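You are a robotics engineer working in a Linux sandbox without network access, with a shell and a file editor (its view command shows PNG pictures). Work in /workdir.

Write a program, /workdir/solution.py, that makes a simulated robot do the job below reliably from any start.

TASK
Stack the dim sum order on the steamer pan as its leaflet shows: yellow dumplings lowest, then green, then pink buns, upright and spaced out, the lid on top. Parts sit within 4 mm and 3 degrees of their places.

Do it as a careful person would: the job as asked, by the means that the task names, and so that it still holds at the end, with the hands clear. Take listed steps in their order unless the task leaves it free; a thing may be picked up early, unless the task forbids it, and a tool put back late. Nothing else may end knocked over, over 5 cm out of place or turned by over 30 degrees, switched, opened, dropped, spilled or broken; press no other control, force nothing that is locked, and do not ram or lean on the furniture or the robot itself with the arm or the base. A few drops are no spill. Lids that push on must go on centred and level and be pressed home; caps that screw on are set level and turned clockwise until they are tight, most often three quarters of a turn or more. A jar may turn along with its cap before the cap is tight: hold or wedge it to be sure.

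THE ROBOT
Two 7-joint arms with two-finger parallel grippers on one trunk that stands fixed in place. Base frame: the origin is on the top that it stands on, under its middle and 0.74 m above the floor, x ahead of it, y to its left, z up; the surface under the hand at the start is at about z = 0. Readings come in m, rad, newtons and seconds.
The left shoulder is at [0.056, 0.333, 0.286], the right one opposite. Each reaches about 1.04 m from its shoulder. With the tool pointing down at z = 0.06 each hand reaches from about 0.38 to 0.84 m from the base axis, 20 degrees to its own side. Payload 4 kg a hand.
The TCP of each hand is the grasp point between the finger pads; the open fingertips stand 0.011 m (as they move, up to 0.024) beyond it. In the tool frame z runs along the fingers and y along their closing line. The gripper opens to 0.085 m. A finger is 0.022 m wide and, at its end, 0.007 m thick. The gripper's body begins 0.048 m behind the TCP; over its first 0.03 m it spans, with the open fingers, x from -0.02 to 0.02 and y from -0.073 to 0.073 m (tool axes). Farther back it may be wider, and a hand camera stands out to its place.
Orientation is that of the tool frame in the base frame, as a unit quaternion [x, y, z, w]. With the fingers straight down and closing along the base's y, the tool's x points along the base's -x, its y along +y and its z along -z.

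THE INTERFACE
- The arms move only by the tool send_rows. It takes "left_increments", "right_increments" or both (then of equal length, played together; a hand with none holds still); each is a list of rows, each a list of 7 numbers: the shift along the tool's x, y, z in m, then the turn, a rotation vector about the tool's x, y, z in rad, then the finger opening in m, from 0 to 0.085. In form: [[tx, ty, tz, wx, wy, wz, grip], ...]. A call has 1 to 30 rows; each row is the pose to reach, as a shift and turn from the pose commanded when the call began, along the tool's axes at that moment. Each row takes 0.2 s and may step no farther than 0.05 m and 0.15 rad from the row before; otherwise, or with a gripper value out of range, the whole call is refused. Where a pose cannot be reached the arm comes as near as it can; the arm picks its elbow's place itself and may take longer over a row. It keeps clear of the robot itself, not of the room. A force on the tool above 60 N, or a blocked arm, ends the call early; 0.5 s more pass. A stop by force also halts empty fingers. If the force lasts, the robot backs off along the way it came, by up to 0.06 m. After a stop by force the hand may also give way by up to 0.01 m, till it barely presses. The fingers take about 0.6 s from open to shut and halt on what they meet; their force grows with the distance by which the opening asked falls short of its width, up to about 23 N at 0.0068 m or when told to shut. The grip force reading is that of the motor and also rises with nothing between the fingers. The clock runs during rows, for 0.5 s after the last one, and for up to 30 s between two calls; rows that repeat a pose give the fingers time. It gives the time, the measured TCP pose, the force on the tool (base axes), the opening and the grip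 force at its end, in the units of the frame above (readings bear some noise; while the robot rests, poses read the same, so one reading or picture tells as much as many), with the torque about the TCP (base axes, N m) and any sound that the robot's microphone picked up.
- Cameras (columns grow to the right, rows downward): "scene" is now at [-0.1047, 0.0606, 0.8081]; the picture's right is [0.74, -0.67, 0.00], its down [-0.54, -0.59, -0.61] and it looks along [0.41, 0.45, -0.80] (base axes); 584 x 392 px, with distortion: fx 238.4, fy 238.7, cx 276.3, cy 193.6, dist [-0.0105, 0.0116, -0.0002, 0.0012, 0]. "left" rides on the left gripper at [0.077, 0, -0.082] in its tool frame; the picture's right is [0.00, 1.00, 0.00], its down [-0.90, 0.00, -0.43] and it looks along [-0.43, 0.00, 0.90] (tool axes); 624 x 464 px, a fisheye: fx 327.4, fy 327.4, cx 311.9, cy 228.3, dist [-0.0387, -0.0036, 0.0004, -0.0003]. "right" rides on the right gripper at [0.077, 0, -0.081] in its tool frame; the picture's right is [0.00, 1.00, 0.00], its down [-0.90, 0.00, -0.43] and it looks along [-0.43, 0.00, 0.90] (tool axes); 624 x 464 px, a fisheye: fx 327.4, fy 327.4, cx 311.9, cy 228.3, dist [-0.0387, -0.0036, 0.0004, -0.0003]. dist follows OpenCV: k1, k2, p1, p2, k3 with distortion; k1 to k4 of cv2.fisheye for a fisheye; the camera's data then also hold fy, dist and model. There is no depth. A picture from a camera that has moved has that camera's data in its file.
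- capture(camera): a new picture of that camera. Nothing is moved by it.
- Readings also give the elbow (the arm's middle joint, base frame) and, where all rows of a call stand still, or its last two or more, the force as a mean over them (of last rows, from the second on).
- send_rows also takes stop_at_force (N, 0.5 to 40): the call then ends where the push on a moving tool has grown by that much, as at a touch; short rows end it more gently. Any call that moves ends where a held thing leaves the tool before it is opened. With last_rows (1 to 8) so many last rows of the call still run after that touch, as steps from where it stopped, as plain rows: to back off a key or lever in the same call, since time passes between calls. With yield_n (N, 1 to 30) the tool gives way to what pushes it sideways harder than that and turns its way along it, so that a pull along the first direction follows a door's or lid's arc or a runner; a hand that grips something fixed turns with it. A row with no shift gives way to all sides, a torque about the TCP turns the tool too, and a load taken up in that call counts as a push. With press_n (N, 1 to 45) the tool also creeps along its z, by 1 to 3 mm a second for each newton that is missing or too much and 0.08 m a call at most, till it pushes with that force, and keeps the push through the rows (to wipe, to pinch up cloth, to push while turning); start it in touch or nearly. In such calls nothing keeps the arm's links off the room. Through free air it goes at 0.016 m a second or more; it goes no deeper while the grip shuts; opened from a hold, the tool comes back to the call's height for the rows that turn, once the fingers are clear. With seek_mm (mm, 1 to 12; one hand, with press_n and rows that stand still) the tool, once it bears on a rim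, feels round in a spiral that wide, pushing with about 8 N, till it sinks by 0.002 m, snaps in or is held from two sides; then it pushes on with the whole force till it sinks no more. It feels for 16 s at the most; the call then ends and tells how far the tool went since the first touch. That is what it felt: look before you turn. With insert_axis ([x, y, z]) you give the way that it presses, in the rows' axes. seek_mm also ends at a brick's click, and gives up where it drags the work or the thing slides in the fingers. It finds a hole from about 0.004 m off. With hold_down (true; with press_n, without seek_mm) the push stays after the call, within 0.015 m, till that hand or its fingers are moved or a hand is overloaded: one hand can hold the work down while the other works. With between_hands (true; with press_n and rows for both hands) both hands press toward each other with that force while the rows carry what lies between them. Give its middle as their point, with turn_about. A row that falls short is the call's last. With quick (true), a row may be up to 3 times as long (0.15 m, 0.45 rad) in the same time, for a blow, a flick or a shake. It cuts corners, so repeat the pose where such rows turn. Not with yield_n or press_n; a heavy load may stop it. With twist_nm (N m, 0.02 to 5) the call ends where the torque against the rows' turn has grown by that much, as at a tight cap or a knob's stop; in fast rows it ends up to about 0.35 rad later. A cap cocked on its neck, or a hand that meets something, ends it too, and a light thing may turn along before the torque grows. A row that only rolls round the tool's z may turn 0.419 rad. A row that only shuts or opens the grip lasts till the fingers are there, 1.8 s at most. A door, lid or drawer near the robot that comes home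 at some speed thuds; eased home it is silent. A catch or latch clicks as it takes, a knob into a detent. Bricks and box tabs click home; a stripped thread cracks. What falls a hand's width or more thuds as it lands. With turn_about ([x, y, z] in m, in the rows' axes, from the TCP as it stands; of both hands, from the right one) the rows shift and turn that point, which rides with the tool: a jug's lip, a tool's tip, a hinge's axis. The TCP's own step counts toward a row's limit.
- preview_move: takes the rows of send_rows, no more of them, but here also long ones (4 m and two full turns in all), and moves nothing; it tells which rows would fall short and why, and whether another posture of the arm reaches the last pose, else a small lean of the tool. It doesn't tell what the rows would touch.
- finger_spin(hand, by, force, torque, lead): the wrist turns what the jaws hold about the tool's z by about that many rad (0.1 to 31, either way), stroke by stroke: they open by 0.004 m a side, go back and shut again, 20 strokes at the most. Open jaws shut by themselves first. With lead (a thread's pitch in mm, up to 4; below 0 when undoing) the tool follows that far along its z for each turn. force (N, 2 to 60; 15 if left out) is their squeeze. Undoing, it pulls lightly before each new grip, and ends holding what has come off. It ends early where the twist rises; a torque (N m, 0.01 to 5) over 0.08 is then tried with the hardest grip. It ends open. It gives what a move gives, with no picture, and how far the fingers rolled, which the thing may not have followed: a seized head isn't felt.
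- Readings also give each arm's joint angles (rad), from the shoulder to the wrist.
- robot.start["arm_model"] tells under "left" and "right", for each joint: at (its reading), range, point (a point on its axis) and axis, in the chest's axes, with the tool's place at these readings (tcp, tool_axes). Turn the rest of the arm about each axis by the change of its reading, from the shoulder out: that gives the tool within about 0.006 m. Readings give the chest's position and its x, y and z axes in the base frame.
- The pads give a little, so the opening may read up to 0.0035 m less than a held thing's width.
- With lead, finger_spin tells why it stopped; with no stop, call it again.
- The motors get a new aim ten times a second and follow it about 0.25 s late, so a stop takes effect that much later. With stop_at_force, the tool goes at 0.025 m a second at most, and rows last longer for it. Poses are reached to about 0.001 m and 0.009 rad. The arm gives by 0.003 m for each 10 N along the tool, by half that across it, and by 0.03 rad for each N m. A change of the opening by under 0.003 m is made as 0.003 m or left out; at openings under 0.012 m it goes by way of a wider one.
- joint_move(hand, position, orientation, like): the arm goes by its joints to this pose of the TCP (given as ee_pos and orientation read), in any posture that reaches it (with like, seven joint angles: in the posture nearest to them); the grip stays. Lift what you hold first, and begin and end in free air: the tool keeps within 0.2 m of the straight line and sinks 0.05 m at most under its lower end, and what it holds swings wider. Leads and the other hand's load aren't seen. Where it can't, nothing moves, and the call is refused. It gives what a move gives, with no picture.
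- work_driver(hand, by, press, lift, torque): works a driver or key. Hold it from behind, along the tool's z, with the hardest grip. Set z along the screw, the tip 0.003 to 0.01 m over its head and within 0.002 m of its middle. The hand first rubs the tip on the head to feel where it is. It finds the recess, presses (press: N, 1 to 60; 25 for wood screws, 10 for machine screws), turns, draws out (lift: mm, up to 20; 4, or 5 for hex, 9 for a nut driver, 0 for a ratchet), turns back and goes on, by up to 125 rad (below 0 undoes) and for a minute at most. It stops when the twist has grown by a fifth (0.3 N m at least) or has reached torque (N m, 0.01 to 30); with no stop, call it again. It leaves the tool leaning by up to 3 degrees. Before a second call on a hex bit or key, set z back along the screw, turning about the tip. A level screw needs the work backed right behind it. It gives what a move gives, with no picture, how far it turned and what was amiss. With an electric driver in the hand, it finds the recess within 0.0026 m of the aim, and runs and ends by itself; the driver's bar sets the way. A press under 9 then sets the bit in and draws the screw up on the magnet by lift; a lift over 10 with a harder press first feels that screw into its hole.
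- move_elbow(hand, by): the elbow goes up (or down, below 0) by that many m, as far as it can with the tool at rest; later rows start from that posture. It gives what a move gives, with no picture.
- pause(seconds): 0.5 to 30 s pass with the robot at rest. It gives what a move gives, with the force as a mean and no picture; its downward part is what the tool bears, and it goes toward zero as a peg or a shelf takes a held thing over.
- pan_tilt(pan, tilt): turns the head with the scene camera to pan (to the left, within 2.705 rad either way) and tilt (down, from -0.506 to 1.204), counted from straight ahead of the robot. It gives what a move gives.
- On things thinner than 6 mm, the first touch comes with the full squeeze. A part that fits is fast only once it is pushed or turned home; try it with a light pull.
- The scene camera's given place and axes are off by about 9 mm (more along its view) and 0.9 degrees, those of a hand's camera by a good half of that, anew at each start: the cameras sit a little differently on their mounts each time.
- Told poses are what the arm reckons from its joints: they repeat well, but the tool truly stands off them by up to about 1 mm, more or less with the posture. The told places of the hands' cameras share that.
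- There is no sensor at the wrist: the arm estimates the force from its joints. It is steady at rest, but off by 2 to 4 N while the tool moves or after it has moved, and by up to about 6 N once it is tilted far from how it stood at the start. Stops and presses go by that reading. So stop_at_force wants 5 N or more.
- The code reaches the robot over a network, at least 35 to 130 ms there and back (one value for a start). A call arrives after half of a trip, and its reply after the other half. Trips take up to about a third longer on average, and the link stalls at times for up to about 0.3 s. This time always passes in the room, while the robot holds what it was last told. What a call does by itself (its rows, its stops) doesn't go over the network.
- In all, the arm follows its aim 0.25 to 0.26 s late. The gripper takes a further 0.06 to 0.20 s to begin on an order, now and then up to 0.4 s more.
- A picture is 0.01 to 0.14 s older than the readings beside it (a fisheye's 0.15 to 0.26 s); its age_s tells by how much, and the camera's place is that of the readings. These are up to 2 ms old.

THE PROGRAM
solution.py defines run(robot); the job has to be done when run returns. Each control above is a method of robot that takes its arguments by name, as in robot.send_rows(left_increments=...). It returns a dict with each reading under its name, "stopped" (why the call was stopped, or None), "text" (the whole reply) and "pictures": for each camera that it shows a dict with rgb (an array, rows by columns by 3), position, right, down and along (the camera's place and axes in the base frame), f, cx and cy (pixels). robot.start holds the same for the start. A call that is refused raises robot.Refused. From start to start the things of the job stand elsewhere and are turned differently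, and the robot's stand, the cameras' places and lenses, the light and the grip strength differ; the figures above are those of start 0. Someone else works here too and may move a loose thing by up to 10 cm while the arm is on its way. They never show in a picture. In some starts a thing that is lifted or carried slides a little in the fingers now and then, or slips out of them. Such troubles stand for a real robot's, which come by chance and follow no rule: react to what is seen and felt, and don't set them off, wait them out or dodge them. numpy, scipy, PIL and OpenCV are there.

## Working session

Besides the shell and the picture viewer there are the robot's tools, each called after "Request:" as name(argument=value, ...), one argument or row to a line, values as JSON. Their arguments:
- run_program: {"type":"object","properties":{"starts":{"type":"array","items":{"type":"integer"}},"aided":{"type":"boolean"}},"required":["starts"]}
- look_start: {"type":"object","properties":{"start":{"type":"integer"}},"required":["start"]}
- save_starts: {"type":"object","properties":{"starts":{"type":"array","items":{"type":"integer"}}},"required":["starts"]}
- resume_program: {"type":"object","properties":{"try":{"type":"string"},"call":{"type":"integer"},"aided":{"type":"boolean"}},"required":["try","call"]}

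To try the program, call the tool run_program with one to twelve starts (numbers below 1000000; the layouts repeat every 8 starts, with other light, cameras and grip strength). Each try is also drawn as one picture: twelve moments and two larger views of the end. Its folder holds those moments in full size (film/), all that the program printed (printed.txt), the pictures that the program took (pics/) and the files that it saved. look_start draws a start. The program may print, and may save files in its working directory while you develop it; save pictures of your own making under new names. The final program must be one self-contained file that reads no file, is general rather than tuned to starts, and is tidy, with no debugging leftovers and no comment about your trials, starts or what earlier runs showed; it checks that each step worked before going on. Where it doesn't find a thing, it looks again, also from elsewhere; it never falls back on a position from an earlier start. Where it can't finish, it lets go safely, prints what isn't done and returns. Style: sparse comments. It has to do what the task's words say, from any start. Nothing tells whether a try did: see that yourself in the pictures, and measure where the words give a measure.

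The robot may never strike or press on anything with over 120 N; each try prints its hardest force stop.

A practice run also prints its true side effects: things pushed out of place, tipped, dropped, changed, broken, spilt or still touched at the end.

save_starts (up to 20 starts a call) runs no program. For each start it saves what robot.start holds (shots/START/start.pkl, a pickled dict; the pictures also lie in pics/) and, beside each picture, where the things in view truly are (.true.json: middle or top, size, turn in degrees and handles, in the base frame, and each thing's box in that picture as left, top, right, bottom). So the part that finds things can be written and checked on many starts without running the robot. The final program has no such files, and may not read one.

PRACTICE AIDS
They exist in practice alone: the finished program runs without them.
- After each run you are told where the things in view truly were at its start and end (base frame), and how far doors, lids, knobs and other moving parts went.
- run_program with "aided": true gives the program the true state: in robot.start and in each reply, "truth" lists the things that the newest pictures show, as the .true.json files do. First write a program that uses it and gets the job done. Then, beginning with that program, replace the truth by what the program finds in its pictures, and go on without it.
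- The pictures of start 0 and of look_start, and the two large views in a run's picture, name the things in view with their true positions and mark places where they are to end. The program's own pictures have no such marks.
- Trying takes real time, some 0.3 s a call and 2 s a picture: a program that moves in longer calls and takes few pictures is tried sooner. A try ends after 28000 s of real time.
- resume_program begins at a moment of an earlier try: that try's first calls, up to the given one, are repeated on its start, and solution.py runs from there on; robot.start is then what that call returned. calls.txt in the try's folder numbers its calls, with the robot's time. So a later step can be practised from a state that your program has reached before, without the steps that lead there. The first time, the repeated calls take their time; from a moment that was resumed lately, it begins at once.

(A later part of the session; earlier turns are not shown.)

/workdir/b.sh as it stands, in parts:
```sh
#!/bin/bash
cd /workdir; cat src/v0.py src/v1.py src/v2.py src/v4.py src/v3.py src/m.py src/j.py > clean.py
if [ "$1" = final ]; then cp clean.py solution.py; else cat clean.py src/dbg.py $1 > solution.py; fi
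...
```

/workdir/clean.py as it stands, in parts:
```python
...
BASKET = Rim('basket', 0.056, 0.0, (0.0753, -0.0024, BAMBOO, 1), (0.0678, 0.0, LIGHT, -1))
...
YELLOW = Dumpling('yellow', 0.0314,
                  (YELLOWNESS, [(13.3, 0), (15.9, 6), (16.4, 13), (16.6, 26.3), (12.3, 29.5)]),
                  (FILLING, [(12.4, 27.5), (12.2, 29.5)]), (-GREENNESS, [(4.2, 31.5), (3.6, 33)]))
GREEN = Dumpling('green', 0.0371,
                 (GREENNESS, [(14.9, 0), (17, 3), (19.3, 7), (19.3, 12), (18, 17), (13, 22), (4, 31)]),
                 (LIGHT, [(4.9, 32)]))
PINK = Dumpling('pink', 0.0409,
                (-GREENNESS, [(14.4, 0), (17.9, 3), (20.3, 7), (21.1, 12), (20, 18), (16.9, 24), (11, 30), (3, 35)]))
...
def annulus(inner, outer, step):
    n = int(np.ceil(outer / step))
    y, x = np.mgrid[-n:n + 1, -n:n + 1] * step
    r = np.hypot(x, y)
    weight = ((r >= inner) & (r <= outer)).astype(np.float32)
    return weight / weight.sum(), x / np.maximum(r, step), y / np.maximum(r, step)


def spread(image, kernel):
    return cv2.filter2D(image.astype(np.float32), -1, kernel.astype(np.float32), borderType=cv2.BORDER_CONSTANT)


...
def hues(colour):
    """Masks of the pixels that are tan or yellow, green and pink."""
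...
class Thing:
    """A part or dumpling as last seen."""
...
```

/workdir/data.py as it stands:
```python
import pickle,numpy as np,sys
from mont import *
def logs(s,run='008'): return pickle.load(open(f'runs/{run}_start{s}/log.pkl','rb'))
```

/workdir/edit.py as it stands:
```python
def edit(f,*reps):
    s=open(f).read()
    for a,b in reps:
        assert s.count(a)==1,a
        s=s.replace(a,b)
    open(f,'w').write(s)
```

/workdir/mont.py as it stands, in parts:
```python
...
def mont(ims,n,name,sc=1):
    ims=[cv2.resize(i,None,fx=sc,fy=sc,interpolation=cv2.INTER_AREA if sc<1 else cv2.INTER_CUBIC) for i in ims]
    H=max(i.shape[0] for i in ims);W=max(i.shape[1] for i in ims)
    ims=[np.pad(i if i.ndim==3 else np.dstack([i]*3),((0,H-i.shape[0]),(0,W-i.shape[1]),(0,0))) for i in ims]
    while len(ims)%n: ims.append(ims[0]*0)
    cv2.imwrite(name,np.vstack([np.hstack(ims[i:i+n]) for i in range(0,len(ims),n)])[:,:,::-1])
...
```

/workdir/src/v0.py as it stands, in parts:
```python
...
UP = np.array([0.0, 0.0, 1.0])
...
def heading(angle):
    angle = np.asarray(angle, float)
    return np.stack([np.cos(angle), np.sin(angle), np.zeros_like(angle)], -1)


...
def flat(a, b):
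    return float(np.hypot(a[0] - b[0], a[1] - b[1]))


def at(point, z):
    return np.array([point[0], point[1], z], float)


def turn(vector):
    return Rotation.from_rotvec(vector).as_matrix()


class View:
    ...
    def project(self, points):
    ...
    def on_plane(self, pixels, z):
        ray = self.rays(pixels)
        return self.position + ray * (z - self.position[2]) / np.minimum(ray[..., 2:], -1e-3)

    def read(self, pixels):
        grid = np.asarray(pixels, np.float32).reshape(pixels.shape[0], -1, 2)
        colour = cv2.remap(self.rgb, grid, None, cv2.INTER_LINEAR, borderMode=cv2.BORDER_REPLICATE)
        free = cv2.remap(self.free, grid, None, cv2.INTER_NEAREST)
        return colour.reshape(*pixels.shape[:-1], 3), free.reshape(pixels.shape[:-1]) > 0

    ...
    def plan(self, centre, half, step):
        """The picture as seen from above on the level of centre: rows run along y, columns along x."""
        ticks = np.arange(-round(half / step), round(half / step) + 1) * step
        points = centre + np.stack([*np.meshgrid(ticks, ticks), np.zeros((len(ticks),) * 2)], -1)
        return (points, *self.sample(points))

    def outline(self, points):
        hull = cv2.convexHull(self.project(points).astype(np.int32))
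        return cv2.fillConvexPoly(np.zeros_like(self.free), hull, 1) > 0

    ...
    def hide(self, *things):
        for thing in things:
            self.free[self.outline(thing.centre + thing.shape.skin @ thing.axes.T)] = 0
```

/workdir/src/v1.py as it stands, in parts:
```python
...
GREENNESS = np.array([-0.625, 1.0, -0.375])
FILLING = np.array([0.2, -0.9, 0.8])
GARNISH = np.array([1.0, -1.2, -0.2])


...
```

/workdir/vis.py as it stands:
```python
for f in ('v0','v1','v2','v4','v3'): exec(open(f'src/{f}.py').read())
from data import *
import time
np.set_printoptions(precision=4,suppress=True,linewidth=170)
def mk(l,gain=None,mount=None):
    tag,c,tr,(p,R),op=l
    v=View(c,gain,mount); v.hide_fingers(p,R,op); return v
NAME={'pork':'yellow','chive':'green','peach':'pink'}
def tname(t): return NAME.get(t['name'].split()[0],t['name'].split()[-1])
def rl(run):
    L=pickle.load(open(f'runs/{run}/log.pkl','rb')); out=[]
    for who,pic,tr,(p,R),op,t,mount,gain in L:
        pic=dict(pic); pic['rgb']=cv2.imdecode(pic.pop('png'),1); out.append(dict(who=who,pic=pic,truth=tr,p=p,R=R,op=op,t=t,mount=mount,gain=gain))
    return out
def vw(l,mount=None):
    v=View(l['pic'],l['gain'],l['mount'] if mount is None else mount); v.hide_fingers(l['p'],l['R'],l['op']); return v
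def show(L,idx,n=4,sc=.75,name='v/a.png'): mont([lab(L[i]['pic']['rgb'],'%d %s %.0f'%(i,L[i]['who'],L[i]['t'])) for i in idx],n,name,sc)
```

```bash
cd /workdir && ls runs | tail -20; cat runs/045_79/notes.txt | tail -25; cat runs/045_79/printed.txt; for r in runs/046_*; do echo == $r; grep -v elbow $r/notes.txt | cut -c1-170; done
```

```text
043_start89
043_start90
043_start91
043_start92
043_start93
043_start94
043_start95
043_start96
043_start97
044_start77
044_start85
044_start93
045_start77
045_start79
045_start81
045_start84
046_start79
046_start80
046_start81
046_start84
== runs/046_start79
  44.1 mount left [-3.2, 3.8, -4.9, 9.9, -6.3, 2.5] 15
  75.3 survey dir 35.0 pan [478.3, -44.8, 52.0] 14 pics 11
 112.7 STACKED basket [-1.4, 0.6, 49.0] 0.2 true-est [0.0, -0.8, -0.0] yaw 35.0 tilt 0
 125.5   GRIP felt 38.9 true 39.0 37.6
 132.2   lean yaw 87 1.1
 140.2 DROP green 2
 169.1   FOUND green [627.0, 245.0, 31.0] tilt 137 ('true', 138, [0.5, -0.8, -0.5]) pic 25
 175.0   lean yaw 15 -0.0
 187.2   GRIP felt 37.3 true 38.9 43.3 38.4 36.1
 189.2 STOP stopped in row 8 (left hand): the held thing left the tool; the comman rows 9 grip 36.3 35.3
 198.8   lean yaw -105 -0.6
 223.8   FOUND green [602.0, 217.0, 31.0] tilt 136 ('true', 137, [1.2, -1.3, -0.0]) pic 33
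 233.1   lean yaw -75 -0.5
 244.1   GRIP felt 34.9 true 38.9 41.0 36.1 35.3!
 256.3   lean yaw 82 1.0
 279.1   FOUND green [294.0, 29.0, 27.0] tilt 137 ('true', 137, [-0.1, -0.6, -0.0]) pic 40
 286.6   lean yaw -38 0.1
 296.6   GRIP felt 39.0 true 38.5 37.6
 303.7   lean yaw -105 -0.6
 327.6   FOUND green [306.0, 19.0, 28.0] tilt 116 ('true', 115, [0.9, -1.0, 0.3]) pic 47
 334.7   lean yaw 75 -0.4
 344.7   GRIP felt 39.1 true 37.1 37.6
 351.4   lean yaw 82 1.0
 373.7   FOUND green [297.0, -7.0, 27.0] tilt 0 ('true', 0, [0.6, -1.3, 0.6]) pic 54
 377.8 END tilts []
 399.0   GRIP felt 33.0 true 32.9 38.4 33.1 37.2 34.6 38.4 33.1 37.2 34.6 31.5
 406.5   lean yaw -109 1.2
 414.4 DROP yellow 2
 429.5   FOUND yellow [466.0, -54.0, 54.0] tilt 107 ('true', 92, [175.3, 153.4, -23.3]) pic 63
== runs/046_start80
  57.5 mount left [-2.3, -4.0, -7.5, 6.7, 14.9, 2.7] 15
  88.3 survey dir 81.7 pan [559.8, 499.5, 52.0] 14 pics 12
 123.4 STACKED basket [-0.6, 0.3, 49.0] -0.1 true-est [0.7, 0.2, -0.0] yaw 82.0 tilt 0
 140.4   GRIP felt 38.4 true 37.1 43.9 40.0 43.9 38.9 36.4
 148.5   lean yaw 118 1.3
 156.7 DROP green 0
 175.4   FOUND green [543.0, 468.0, 72.0] tilt 136 ('true', 137, [-0.2, 0.3, 0.5]) pic 25
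 181.8   lean yaw 45 -0.5
 192.0   GRIP felt 38.2 true 37.3 44.3 39.2 36.7
 199.5   lean yaw 112 0.8
 219.5   FOUND green [406.0, 380.0, 27.0] tilt 0 ('true', 0, [0.2, 0.0, 0.6]) pic 32
 223.5 END tilts []
 239.7   GRIP felt 41.5 true 40.9 48.2 42.5 42.5 42.5 39.6
 252.5   lean yaw 132 1.3
 260.4 DROP pink 1
 285.2   FOUND pink [545.0, 765.0, 32.0] tilt 147 ('true', 147, [0.3, 0.5, -1.3]) pic 42
== runs/046_start81
  56.4 mount left [1.5, 7.6, -14.7, 3.7, 0.5, 1.4] 15
  87.3 survey dir 33.5 pan [443.9, -55.2, 52.0] 14 pics 11
 121.3 STACKED basket [-1.1, 0.5, 49.0] 0.1 true-est [1.2, 0.5, -0.0] yaw 34.0 tilt 0
 138.9   GRIP felt 32.6 true 31.6 38.7 34.1 38.0 32.8 29.6
 147.7   lean yaw 52 1.2
 155.7 DROP yellow 0
 173.2   FOUND yellow [456.0, -69.0, 44.0] tilt 110 ('true', 0, [224.8, 93.9, -13.8]) pic 24
 178.9   lean yaw -8 0.2
 183.1 TROUBLE stopped in row 4 (left hand): the force on the tool passed its limit at 62 N (the readings are from after the stop); the commanded pose is now the measured
 188.1 UNWIND left [0.88, 0.49, 0.02, 1.1, 0.13, 1.41, -0.75]
 189.4 END tilts []
 201.3   GRIP felt 42.9 true 42.8 41.6
 211.7   lean yaw -122 1.1
 219.7 DROP pink 1
 242.3   FOUND pink [550.0, -3.0, 30.0] tilt 10 ('true', 0, [-0.1, -0.8, -0.0]) pic 34
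 247.0 END tilts []
 260.5   GRIP felt 38.9 true 37.6 37.7
 268.4   lean yaw -110 1.2
 276.0 DROP green 1
 294.6   FOUND green [651.0, 6.0, 33.0] tilt 44 ('true', 24, [0.6, -0.2, 2.6]) pic 44
 302.1   lean yaw 45 0.1
 311.0   GRIP felt 37.9 true 37.5 44.5 39.3 36.4
 326.3   lean yaw -158 0.8
 350.1   FOUND green [267.0, 5.0, 27.0] tilt 0 ('true', 0, [0.4, 0.4, 1.1]) pic 51
 355.1 END tilts []
 370.7   GRIP felt 42.3 true 42.1 48.4 43.2 40.8
 384.1   lean yaw -123 1.2
 392.7 DROP pink 2
 412.8   FOUND pink [555.0, 91.0, 31.0] tilt 104 ('true', 103, [1.2, 1.0, 0.0]) pic 61
== runs/046_start84
  53.1 mount left [-2.6, -2.0, -2.8, -0.8, 0.2, 2.7] 15
  83.1 survey dir 78.0 pan [602.4, 459.4, 52.0] 14 pics 12
 114.9 STACKED basket [-0.9, 0.5, 49.0] -0.2 true-est [0.5, -0.9, -0.0] yaw 78.0 tilt 0
 127.8   GRIP felt 38.9 true 38.8 37.7
 134.8   lean yaw -65 1.1
 143.1 DROP green 1
 165.8   FOUND green [611.0, 591.0, 28.0] tilt 1 ('true', 0, [1.0, -1.2, 0.5]) pic 26
 170.6 END tilts []
 181.9   GRIP felt 32.7 true 33.0 31.2
 190.2   lean yaw 106 1.1
 198.5 DROP yellow 0
 218.7   FOUND yellow [585.0, 422.0, 49.0] tilt 89 ('true', 92, [17.6, -5.3, 23.2]) pic 35
 224.4   lean yaw 60 -0.2
 228.9 STOP stopped in row 4 (left hand): the held thing left the tool; the comman rows 4 grip 43.4 46.3
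 231.8 TROUBLE stopped in row 4 (left hand): the force on the tool passed its limit at 60 N (the readings are from after the stop); the commanded pose is now the measured
 237.1 UNWIND left [-0.28, 0.66, -0.01, 0.8, -0.16, 1.78, -0.78]
 238.5 END tilts [96]
 249.3   GRIP felt 42.9 true 43.0 41.3
 257.4   lean yaw 109 1.3
 265.7 DROP pink 0
 284.6   FOUND pink [560.0, 434.0, 74.0] tilt 148 ('true', 148, [0.8, -2.3, -1.6]) pic 44
 284.6 TROUBLE a tipped pink dumpling cannot be reached
 292.1 UNWIND left [-0.22, 0.27, -0.1, 1.4, 0.02, 1.47, -1.57]
 294.1 END tilts [96, 148]
 309.2   GRIP felt 31.6 true 31.4 38.9 32.9 32.9 32.9 30.0
 317.3   lean yaw 99 1.3
 326.1 DROP yellow 0
 347.4   FOUND yellow [590.0, 474.0, 73.0] tilt 92 ('true', 92, [0.0, 0.4, -0.9]) pic 53
 352.2   lean yaw 98 -0.0
 360.2   GRIP felt 33.0 true 32.5 31.2
 370.5   lean yaw -60 -0.6
 396.2   FOUND yellow [590.0, 442.0, 66.0] tilt 113 ('true', 96, [9.1, -19.3, -1.1]) pic 61
 396.2 TROUBLE a tipped yellow dumpling cannot be reached
 404.6 UNWIND left [-0.27, 0.78, 0.04, 0.56, -0.04, 1.81, 1.6]
 406.0 END tilts [92, 96, 148]cat: runs/045_79/notes.txt: No such file or directory
cat: runs/045_79/printed.txt: No such file or directory
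```

```bash
cd /workdir && cut -c1-200 runs/045_start79/notes.txt | tail -25; cat runs/045_start79/printed.txt; ls runs/045_start79; cat t25.py; cat mont.py; grep -l "lost" runs/*/notes.txt | head -50; ls runs | wc -l
```

```text
  45.4 mount left [-2.7, 4.4, -5.3, 10.7, -7.1, 3.5] 15
  75.8 survey dir 35.0 pan [478.5, -45.1, 52.0] 14 pics 11
 112.4 STACKED basket [-0.8, 0.7, 49.0] -0.3 true-est [0.3, -1.7, -0.0] yaw 35.0 tilt 0
 123.7   GRIP felt 33.0 true 32.9 31.5
 138.0 UNWIND left [0.47, 0.81, 0.13, 0.51, -0.07, 1.63, -0.13]
 177.5   GRIP felt 33.0 true 32.9 38.4 34.6 38.4 33.1 37.2 33.1 37.2 34.6 34.6 34.6 31.5
 211.2   GRIP felt 32.3 true 31.5 38.4 33.1 30.8
 250.0   GRIP felt 31.4 true 31.4 38.8 31.9 29.6
 285.5   GRIP felt 32.2 true 31.8 38.4 33.1 30.8
 306.5 filled yellow [0.6, 1.0, 0.8, 0.6] ['[1.0, 0.1, -0.0]', '[-0.2, -1.2, -0.0]', '[1.0, -1.4, -0.0]', '[0.2, -1.2, -0.0]']
 343.1 STACKED basket [0.2, 0.2, 98.0] 0.1 true-est [0.3, -1.3, -0.0] yaw 35.0 tilt 0
 368.1   GRIP felt 37.5 true 37.1 44.5 38.4 36.1
 392.5 UNWIND left [0.33, 0.63, 0.09, 0.83, -0.09, 1.53, 0.26]
 423.9   GRIP felt 38.8 true 38.9 44.5 39.1 36.9
 464.4   GRIP felt 37.9 true 37.7 44.5 38.4 35.7
 468.1 STOP stopped in row 6 (left hand): the held thing left the tool; the comman rows 6 grip 36.3 35.3
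 472.0    holds False true-est [-48.4, -35.8, -68.1] yaw 118.0 tilt 0 op -1.8
 472.0 green lost from [773.0, 83.0, 16.0] tilt 0.35 
 490.3   GRIP felt 37.3 true 37.2 44.5 38.4 36.1
 535.1 green moved from [755.0, 159.0, 16.0] tilt 0.25 
 594.0 green moved from [752.0, 156.0, 16.0] tilt 0.25 
 650.8 green moved from [753.0, 156.0, 16.0] tilt 0.25 
 725.8 UNWIND left [0.59, 0.74, -0.02, 0.76, -0.01, 1.14, 0.05]
 775.1 green moved from [756.0, 161.0, 16.0] tilt 0.25 
 811.1 green moved from [755.0, 162.0, 16.0] tilt 0.25 
Trying again: test: yellow just lifted
Trying again: test: green over basket
Trying again: not found: green
Not done: the green dumplings and all above them (not found: green).
end t 880.1 calls 400 pics 185 elbow 0.159
calls.txt
film
film.png
log.pkl
notes.txt
pics
printed.txt
solution.py
exec(open('vis.py').read())
K={'yellow':YELLOW,'green':GREEN,'pink':PINK}; ims=[]
for d,k,g in pickle.load(open('v/tipped.pkl','rb'))[:6]:
    kind=K[k[0]]; g=sorted(g,key=lambda x:np.linalg.norm(np.array(x[1]['centre'])-x[0]['pic']['position'])); far=g[-1]; g=g[:3]; u=g[0][1]; c=np.array(u['centre'])
    def H(l):
        v=vw(l); v.hide(*[Thing(K[tname(w)],w['centre']-UP*w['size'][2]/2) for w in l['truth'] if tname(w) in K and flat(w['centre'],c)>.01])
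        for w in l['truth']:
            if tname(w)=='basket':
                top=w['centre']+.028*UP
                if flat(top,c)<.07: v.free[~v.outline(top+.067*heading(np.arange(48)*.131))]=0
                else: v.hide(Thing(BASKET,top))
        return v
    sp=spot_fallen(H(far[0]),kind,c,.2)
    V=[H(l) for l,_ in g]; near=[s for v in V for s in spot_fallen(v,kind,c+.004*UP,.06)[:1]]; t=time.time(); f=find_fallen(V,kind,near[0]); a=f.axes[:,2]
    print(k[0],u['tilt'],'est %.0f'%np.degrees(np.arccos(a[2])),[(round(float(x[0]),2),round(np.degrees(np.arccos(np.clip(x[2][:,2]@a,-1,1))))) for x in sorted(f.fit,key=lambda x:-x[0])[:6]],((f.centre+a*u['size'][2]/2-c)*1e3).round(1),'%.1fs'%(time.time()-t),'far',[round(flat(s,c)*1e3) for s in sp],'near',[round(flat(s,c)*1e3) for s in near])
    for v in V:
        x,y=v.project(c).astype(int); im=cv2.resize(cv2.copyMakeBorder(v.picture['rgb'],60,60,60,60,0)[y:y+120,x:x+120],(180,180))
        for loc,n,ch in kind.contours(v,f.centre,f.axes):
            for p in (v.project(f.centre+loc@f.axes.T)-[x-60,y-60]+.5)*1.5: cv2.circle(im,tuple(p.astype(int)),1,(0,0,255),-1)
        ims.append(im)
mont(ims,6,'v/a.png',1)
import pickle,cv2,numpy as np,sys
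def mont(ims,n,name,sc=1):
    ims=[cv2.resize(i,None,fx=sc,fy=sc,interpolation=cv2.INTER_AREA if sc<1 else cv2.INTER_CUBIC) for i in ims]
    H=max(i.shape[0] for i in ims);W=max(i.shape[1] for i in ims)
    ims=[np.pad(i if i.ndim==3 else np.dstack([i]*3),((0,H-i.shape[0]),(0,W-i.shape[1]),(0,0))) for i in ims]
    while len(ims)%n: ims.append(ims[0]*0)
    cv2.imwrite(name,np.vstack([np.hstack(ims[i:i+n]) for i in range(0,len(ims),n)])[:,:,::-1])
def lab(im,t):
    im=np.ascontiguousarray(im).copy(); cv2.putText(im,str(t),(4,16),0,.55,(0,255,255),2); return im
runs/045_start79/notes.txt
165
```

```bash
cd /workdir && grep -c "lost" runs/*/printed.txt runs/*/notes.txt | grep -v ":0"; for f in $(grep -l "lost" runs/*/printed.txt); do echo == $f; grep -B3 -A2 "lost" $f | cut -c1-160 | head -14; done | head -120
```

```text
runs/045_start79/notes.txt:1
```

```bash
cd /workdir && cat > t61.py <<'E'
exec(open('vis.py').read())
ims=[]
for r,i in (('046_start79',63),('046_start81',24),('046_start84',35),('046_start84',61),('046_start84',53)):
    L=rl(r)
    for j in range(i-4,i+1): ims.append(lab(L[j]['pic']['rgb'],'%s %d'%(r[-2:],j)))
mont(ims,5,'v/a.png',.6)
E
python3 t61.py
```

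```text
(no output)
```

View /workdir/v/a.png

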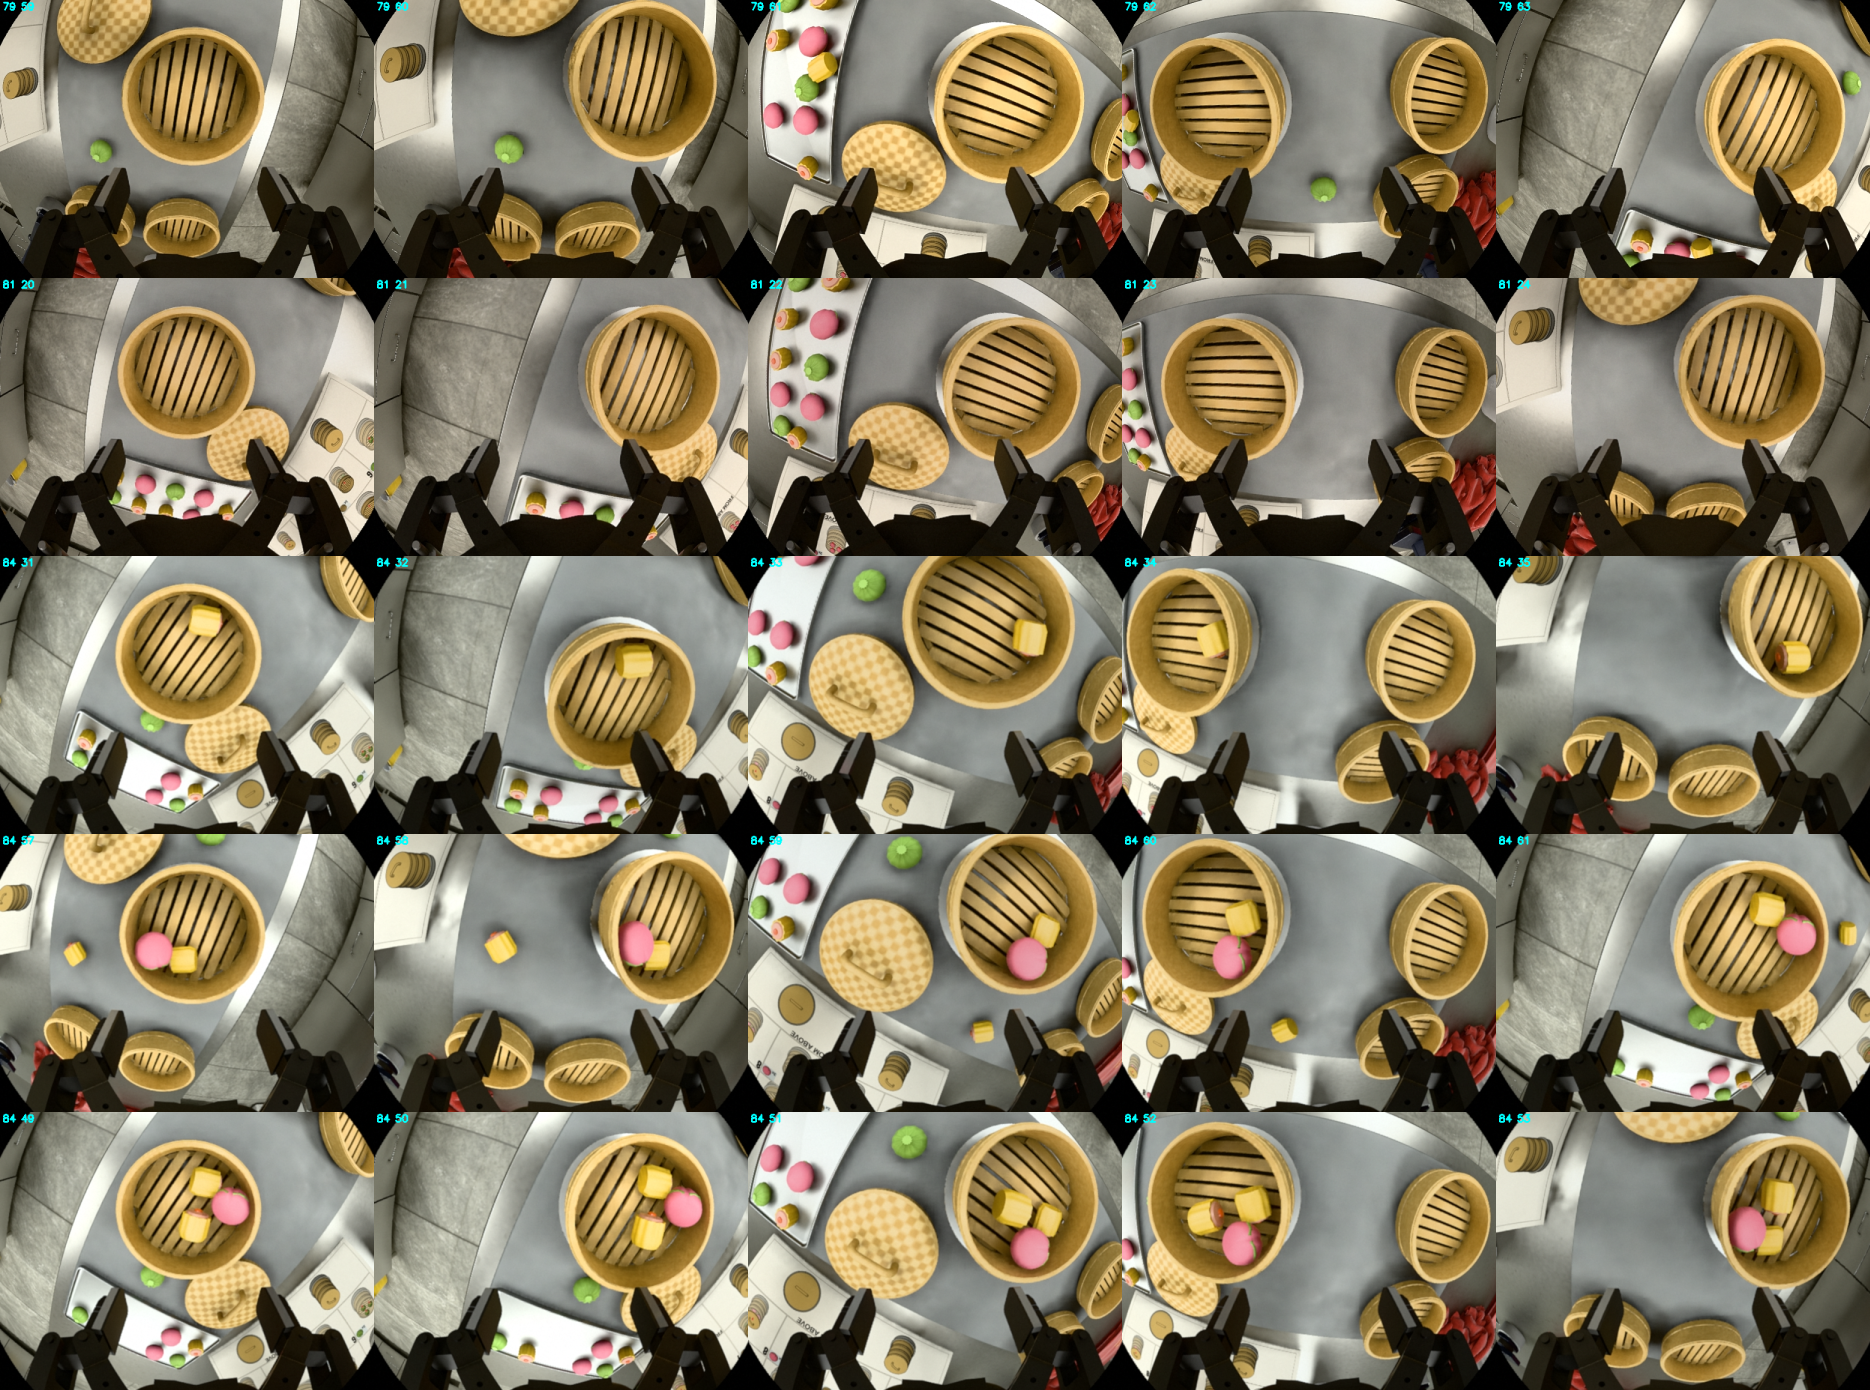

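```bash
cd /workdir && cat > t61.py <<'E'
exec(open('vis.py').read())
ims=[]
for r,js in (('046_start79',(61,63)),('046_start81',(22,)),('046_start84',(31,32,34,57,59))):
    L=rl(r)
    for j in js:
        v=vw(L[j]); c=cv2.GaussianBlur(v.rgb,(0,0),1); R,G,B=np.moveaxis(c,-1,0)
        h=(G-.62*R-.38*B)/(c.max(2)+30)*hues(c)['yellow']
        ims+= [lab(L[j]['pic']['rgb'],'%s %d'%(r[-2:],j)), np.clip(h*2500+40,0,255).astype(np.uint8)]
mont(ims,4,'v/a.png',.6)
E
python3 t61.py
```

```text
(no output)
```

View /workdir/v/a.png

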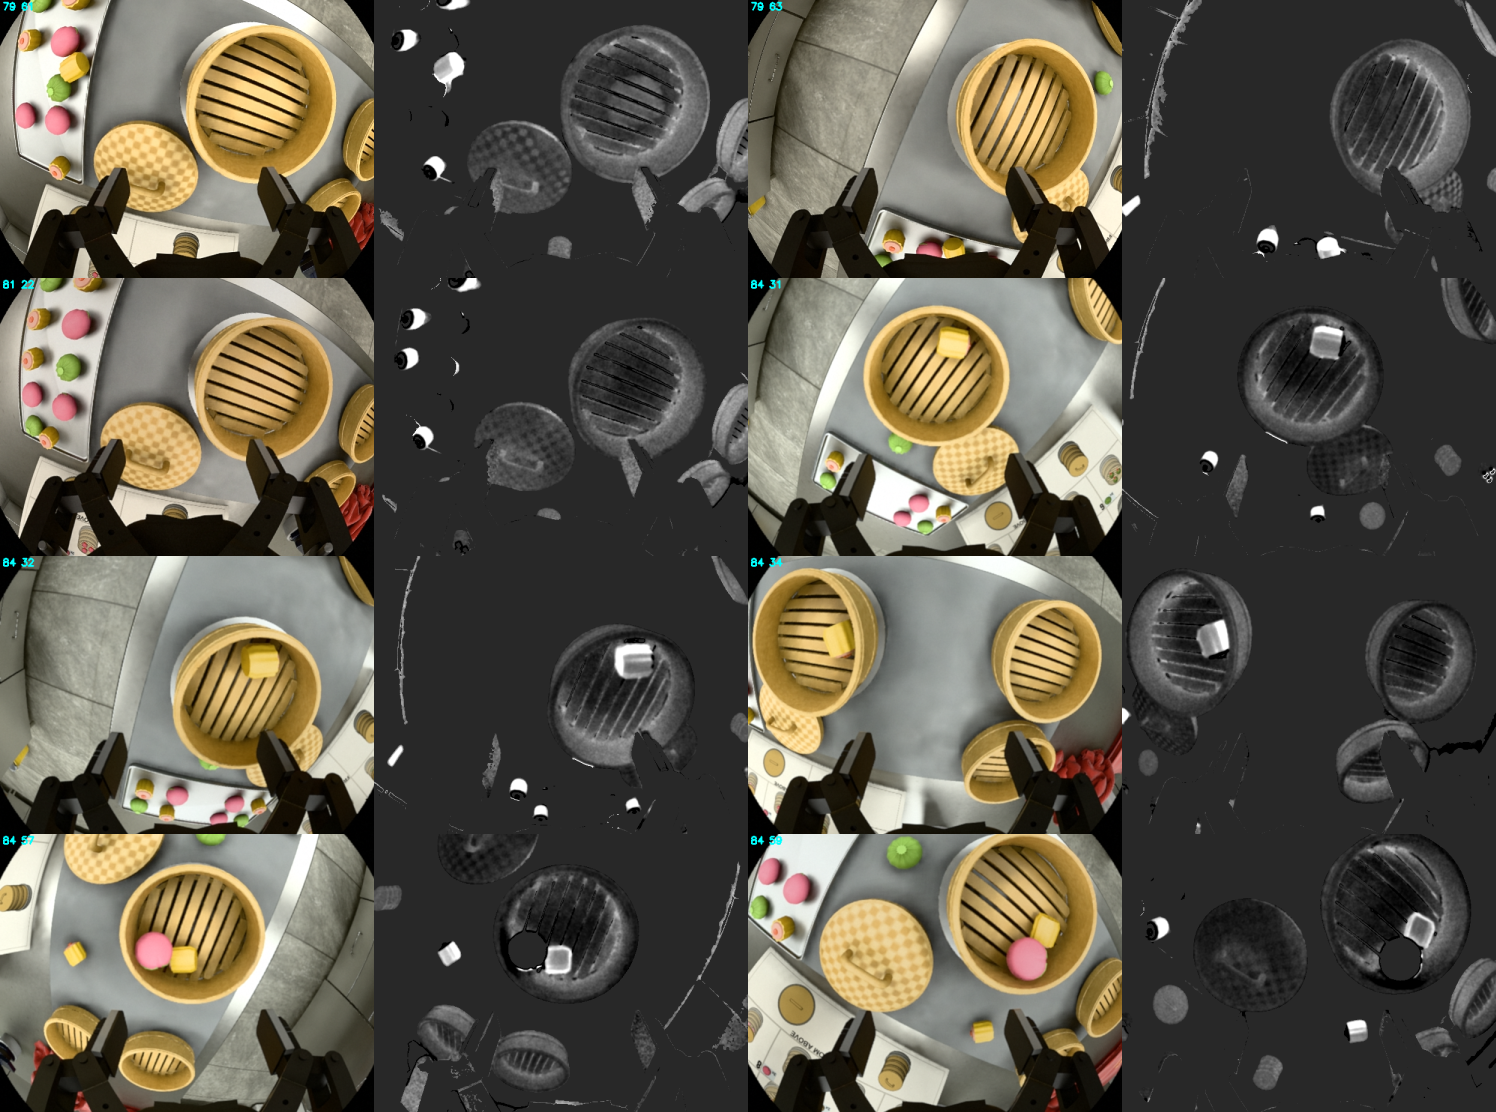

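```bash
cd /workdir && cp -r src src_046 && cat > src/v4.py <<'E'


def spot_fallen(view, kind, around, half, step=0.001):
    """Where, on the level of around, a body of this kind's colour shows; best first."""
    points, colour, free = view.plan(around, half + 0.03, step)
    channel = {YELLOW: 3, GREEN: 1, PINK: -1}[kind] * GREENNESS
    hue = np.clip(colour @ channel / (colour.max(2) + 30), 0, 0.25) * hues(colour)[kind.name] * free
    disc, ring = annulus(0, 0.013, step)[0], annulus(0.024, 0.032, step)[0]
    score = spread(hue, disc) - spread(hue, ring) / np.maximum(spread(free, ring), 0.3)
    score = cv2.GaussianBlur(score, (0, 0), 1) * (np.linalg.norm(points - around, axis=2) < half)
    return [points[i, j] for i, j, _ in peaks(score, 0.06, 0.028 / step)]


def find_fallen(views, kind, guess, floor):
    """The dumpling spotted near guess, however it lies, from pictures of several sides; None if they show none."""
    planes = [(0.02 * np.eye(3), guess)]
    for view in views:
        for spot in spot_fallen(view, kind, guess, 0.03)[:1]:
            ray = (spot - view.position) / np.linalg.norm(spot - view.position)
            planes.append((np.eye(3) - np.outer(ray, ray), spot))
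    if len(planes) < 3:
        return None
    spot = np.linalg.solve(sum(m for m, _ in planes), sum(m @ point for m, point in planes))
    tilts, count = ([1.6], 20) if kind is YELLOW else ([0.9, 1.7, 2.4], 8)
    ways = heading(np.linspace(0, 2 * np.pi, count, endpoint=False))
    fits = [fit_pose(views, kind, spot - kind.middle * axes[:, 2], axes, (0.007, 0.004, 0.003, 0.002))
            for axes in turn([np.zeros(3)] + [tilt * way for tilt in tilts for way in ways])]
    score, foot, axes = max(fits, key=lambda fit: fit[0] + 0.03 * (fit[2][2, 2] > 0.97))
    sunk = floor - foot[2] - (kind.skin @ axes[2]).min()
    return Thing(kind, foot, axes=axes) if score > 0.45 and sunk < 0.004 else None
E
python3 - <<'E'
from edit import edit
edit('src/v1.py',("GARNISH = np.array([1.0, -1.2, -0.2])\n",""))
E
cat > t62.py <<'E'
exec(open('vis.py').read())
import glob,sys
K={'yellow':YELLOW,'green':GREEN,'pink':PINK}; ims=[]
FITS=[]; fp=fit_pose
def fit_pose(*a): r=fp(*a); FITS.append(r); return r
SC=[]; pk=peaks
def peaks(*a):
    for x in pk(*a): SC.append(x[2]); yield x
for r,j,k in (('79',25,'green'),('79',33,'green'),('79',40,'green'),('79',47,'green'),('79',54,'green'),('80',25,'green'),('80',42,'pink'),('81',34,'pink'),('81',44,'green'),('81',61,'pink'),('84',44,'pink'),('79',63,'yellow'),('81',24,'yellow'),('84',35,'yellow'),('84',53,'yellow'),('84',61,'yellow')):
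    L=rl('046_start'+r)[j-4:j+1]; kind=K[k]; T={}
    for l in L:
        for w in l['truth']: T[tuple(np.round(w['centre'],2))]=w
    v=vw(L[-1]); aim=v.on_plane(v.project(L[-1]['p']+L[-1]['R']@([.077,0,-.082]+.17*np.array([-.24,.5,.97]))),.05)
    u=min((w for w in T.values() if tname(w)==k),key=lambda w:flat(w['centre'],aim)); c=np.array(u['centre']); real=flat(c,aim)<.06
    top=[w['centre']+.028*UP for w in T.values() if tname(w)=='basket' and w['centre'][2]>.06]
    if not real: c=at(top[0],.075)
    ins=bool(top) and flat(top[0],c)<.07
    def H(l):
        v=vw(l); v.hide(*[Thing(K[tname(w)],w['centre']-UP*w['size'][2]/2) for w in l['truth'] if tname(w) in K and flat(w['centre'],c)>.01])
        if ins: v.free[~v.outline(top[0]+.067*heading(np.arange(48)*.131))]=0
        else: v.hide(*[Thing(BASKET,w['centre']+.028*UP) for w in l['truth'] if tname(w)=='basket'])
        return v
    V=[H(l) for l in L]; out=[]
    for v in V:
        SC.clear(); sp=spot_fallen(v,kind,at(c,.075 if ins else .03),.064); out.append([(round(flat(s,c)*1e3),round(x,2)) for s,x in zip(sp,SC)])
    sp=spot_fallen(V[0],kind,at(c,.075 if ins else .03),.064) or [c]; FITS.clear(); t=time.time()
    f=find_fallen(V[1:],kind,sp[0],.057 if ins else .012); print(r,j,k,'real' if real else 'none',out)
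    if FITS:
        s,foot,A=max(FITS,key=lambda x:x[0]); a=A[:,2]
        print('     ',bool(f),u['tilt'],'est %.0f'%np.degrees(np.arccos(a[2])),[(round(float(x[0]),2),round(np.degrees(np.arccos(np.clip(x[2][:,2]@a,-1,1))))) for x in sorted(FITS,key=lambda x:-x[0])[:6]],((foot+a*u['size'][2]/2-c)*1e3).round(1),'low %.1f'%((foot[2]+(kind.skin@A[2]).min())*1e3),'%.1fs'%(time.time()-t))
E
OMP_NUM_THREADS=1 python3 t62.py
```

```text
79 25 green real [[(3, 0.25)], [(6, 0.25)], [(2, 0.25)], [(6, 0.25)], [(1, 0.25)]]
      True 138 est 138 [(0.79, 0), (0.58, 124), (0.57, 95), (0.56, 16), (0.55, 88), (0.53, 110)] [-0.5  0.9  0.5] low 17.3 2.1s
79 33 green real [[(6, 0.25)], [(6, 0.25)], [(6, 0.25)], [(7, 0.25)], [(2, 0.25)]]
      True 137 est 136 [(0.84, 0), (0.77, 6), (0.55, 145), (0.52, 92), (0.52, 121), (0.52, 79)] [-1.3  1.2  0. ] low 17.0 2.3s
79 40 green real [[(2, 0.25)], [(1, 0.25)], [(2, 0.25)], [(3, 0.25)], [(3, 0.25)]]
      True 137 est 137 [(0.84, 0), (0.74, 1), (0.59, 118), (0.56, 143), (0.53, 118), (0.53, 133)] [0.2 0.7 0. ] low 13.0 2.1s
79 47 green real [[(2, 0.25)], [(2, 0.25)], [(3, 0.25)], [(2, 0.25)], [(1, 0.25)]]
      True 115 est 116 [(0.82, 0), (0.81, 0), (0.71, 3), (0.68, 3), (0.56, 99), (0.52, 97)] [-0.9  1.  -0.3] low 10.9 2.1s
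79 54 green real [[(3, 0.25)], [(5, 0.25)], [(5, 0.25)], [(2, 0.25)], [(2, 0.25)]]
      True 0 est 0 [(0.88, 0), (0.63, 143), (0.63, 111), (0.62, 32), (0.62, 116), (0.62, 34)] [-0.6  1.3 -0.6] low 11.9 2.0s
80 25 green real [[(4, 0.25)], [(2, 0.25)], [(3, 0.25)], [(3, 0.25)], [(2, 0.25)]]
      True 137 est 136 [(0.76, 0), (0.75, 0), (0.57, 106), (0.54, 27), (0.54, 104), (0.54, 126)] [ 0.2 -0.3 -0.5] low 57.6 2.0s
80 42 pink real [[(2, 0.24)], [(5, 0.21)], [(6, 0.22)], [(4, 0.22)], [(5, 0.22)]]
      True 147 est 147 [(0.79, 0), (0.79, 0), (0.79, 4), (0.77, 7), (0.67, 162), (0.66, 159)] [-0.3 -0.5  1.3] low 15.9 2.1s
81 34 pink real [[(2, 0.22)], [(4, 0.25)], [(1, 0.23)], [(1, 0.25)], [(1, 0.24)]]
      True 0 est 9 [(0.81, 0), (0.8, 25), (0.77, 20), (0.77, 156), (0.77, 31), (0.77, 160)] [0.1 0.8 0. ] low 10.4 1.7s
81 44 green real [[(7, 0.25)], [(4, 0.25)], [(6, 0.25)], [(2, 0.25)], [(6, 0.25)]]
      True 24 est 25 [(0.74, 0), (0.6, 86), (0.59, 23), (0.57, 28), (0.56, 143), (0.55, 72)] [-0.5 -1.  -0.3] low 15.3 1.9s
81 61 pink real [[(5, 0.23)], [(1, 0.21)], [(4, 0.23)], [(7, 0.23)], [(4, 0.21)]]
      True 103 est 103 [(0.84, 0), (0.84, 1), (0.79, 3), (0.76, 2), (0.66, 18), (0.63, 35)] [-1.1 -1.  -0.1] low 11.4 2.3s
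84 44 pink real [[(6, 0.23)], [(5, 0.23)], [(2, 0.23)], [(8, 0.23)], [(9, 0.22)]]
      True 148 est 149 [(0.72, 0), (0.71, 11), (0.7, 15), (0.69, 10), (0.69, 173), (0.67, 166)] [-0.7  2.3  1.6] low 57.0 1.6s
79 63 yellow none [[(57, 0.07)], [(48, 0.07)], [], [], []]
81 24 yellow none [[], [], [], [], []]
84 35 yellow real [[(6, 0.13)], [(6, 0.16)], [(14, 0.1), (22, 0.07)], [(3, 0.17)], [(8, 0.09)]]
      True 92 est 92 [(0.55, 0), (0.51, 5), (0.46, 7), (0.44, 87), (0.37, 94), (0.37, 20)] [-0.3  1.   0.7] low 55.8 1.9s
84 53 yellow real [[(6, 0.12)], [(9, 0.16)], [(13, 0.08), (15, 0.06)], [(8, 0.15)], [(3, 0.1)]]
      False 96 est 92 [(0.57, 0), (0.44, 18), (0.43, 86), (0.41, 54), (0.4, 26), (0.39, 24)] [-0.9  0.5 -0.4] low 47.6 1.9s
84 61 yellow real [[(3, 0.12)], [(3, 0.1)], [(13, 0.08), (15, 0.07)], [(8, 0.17)], [(10, 0.12)]]
      False 96 est 99 [(0.59, 0), (0.47, 65), (0.45, 15), (0.4, 98), (0.38, 32), (0.38, 71)] [-0.3  0.7  1.5] low 48.1 1.7s
```

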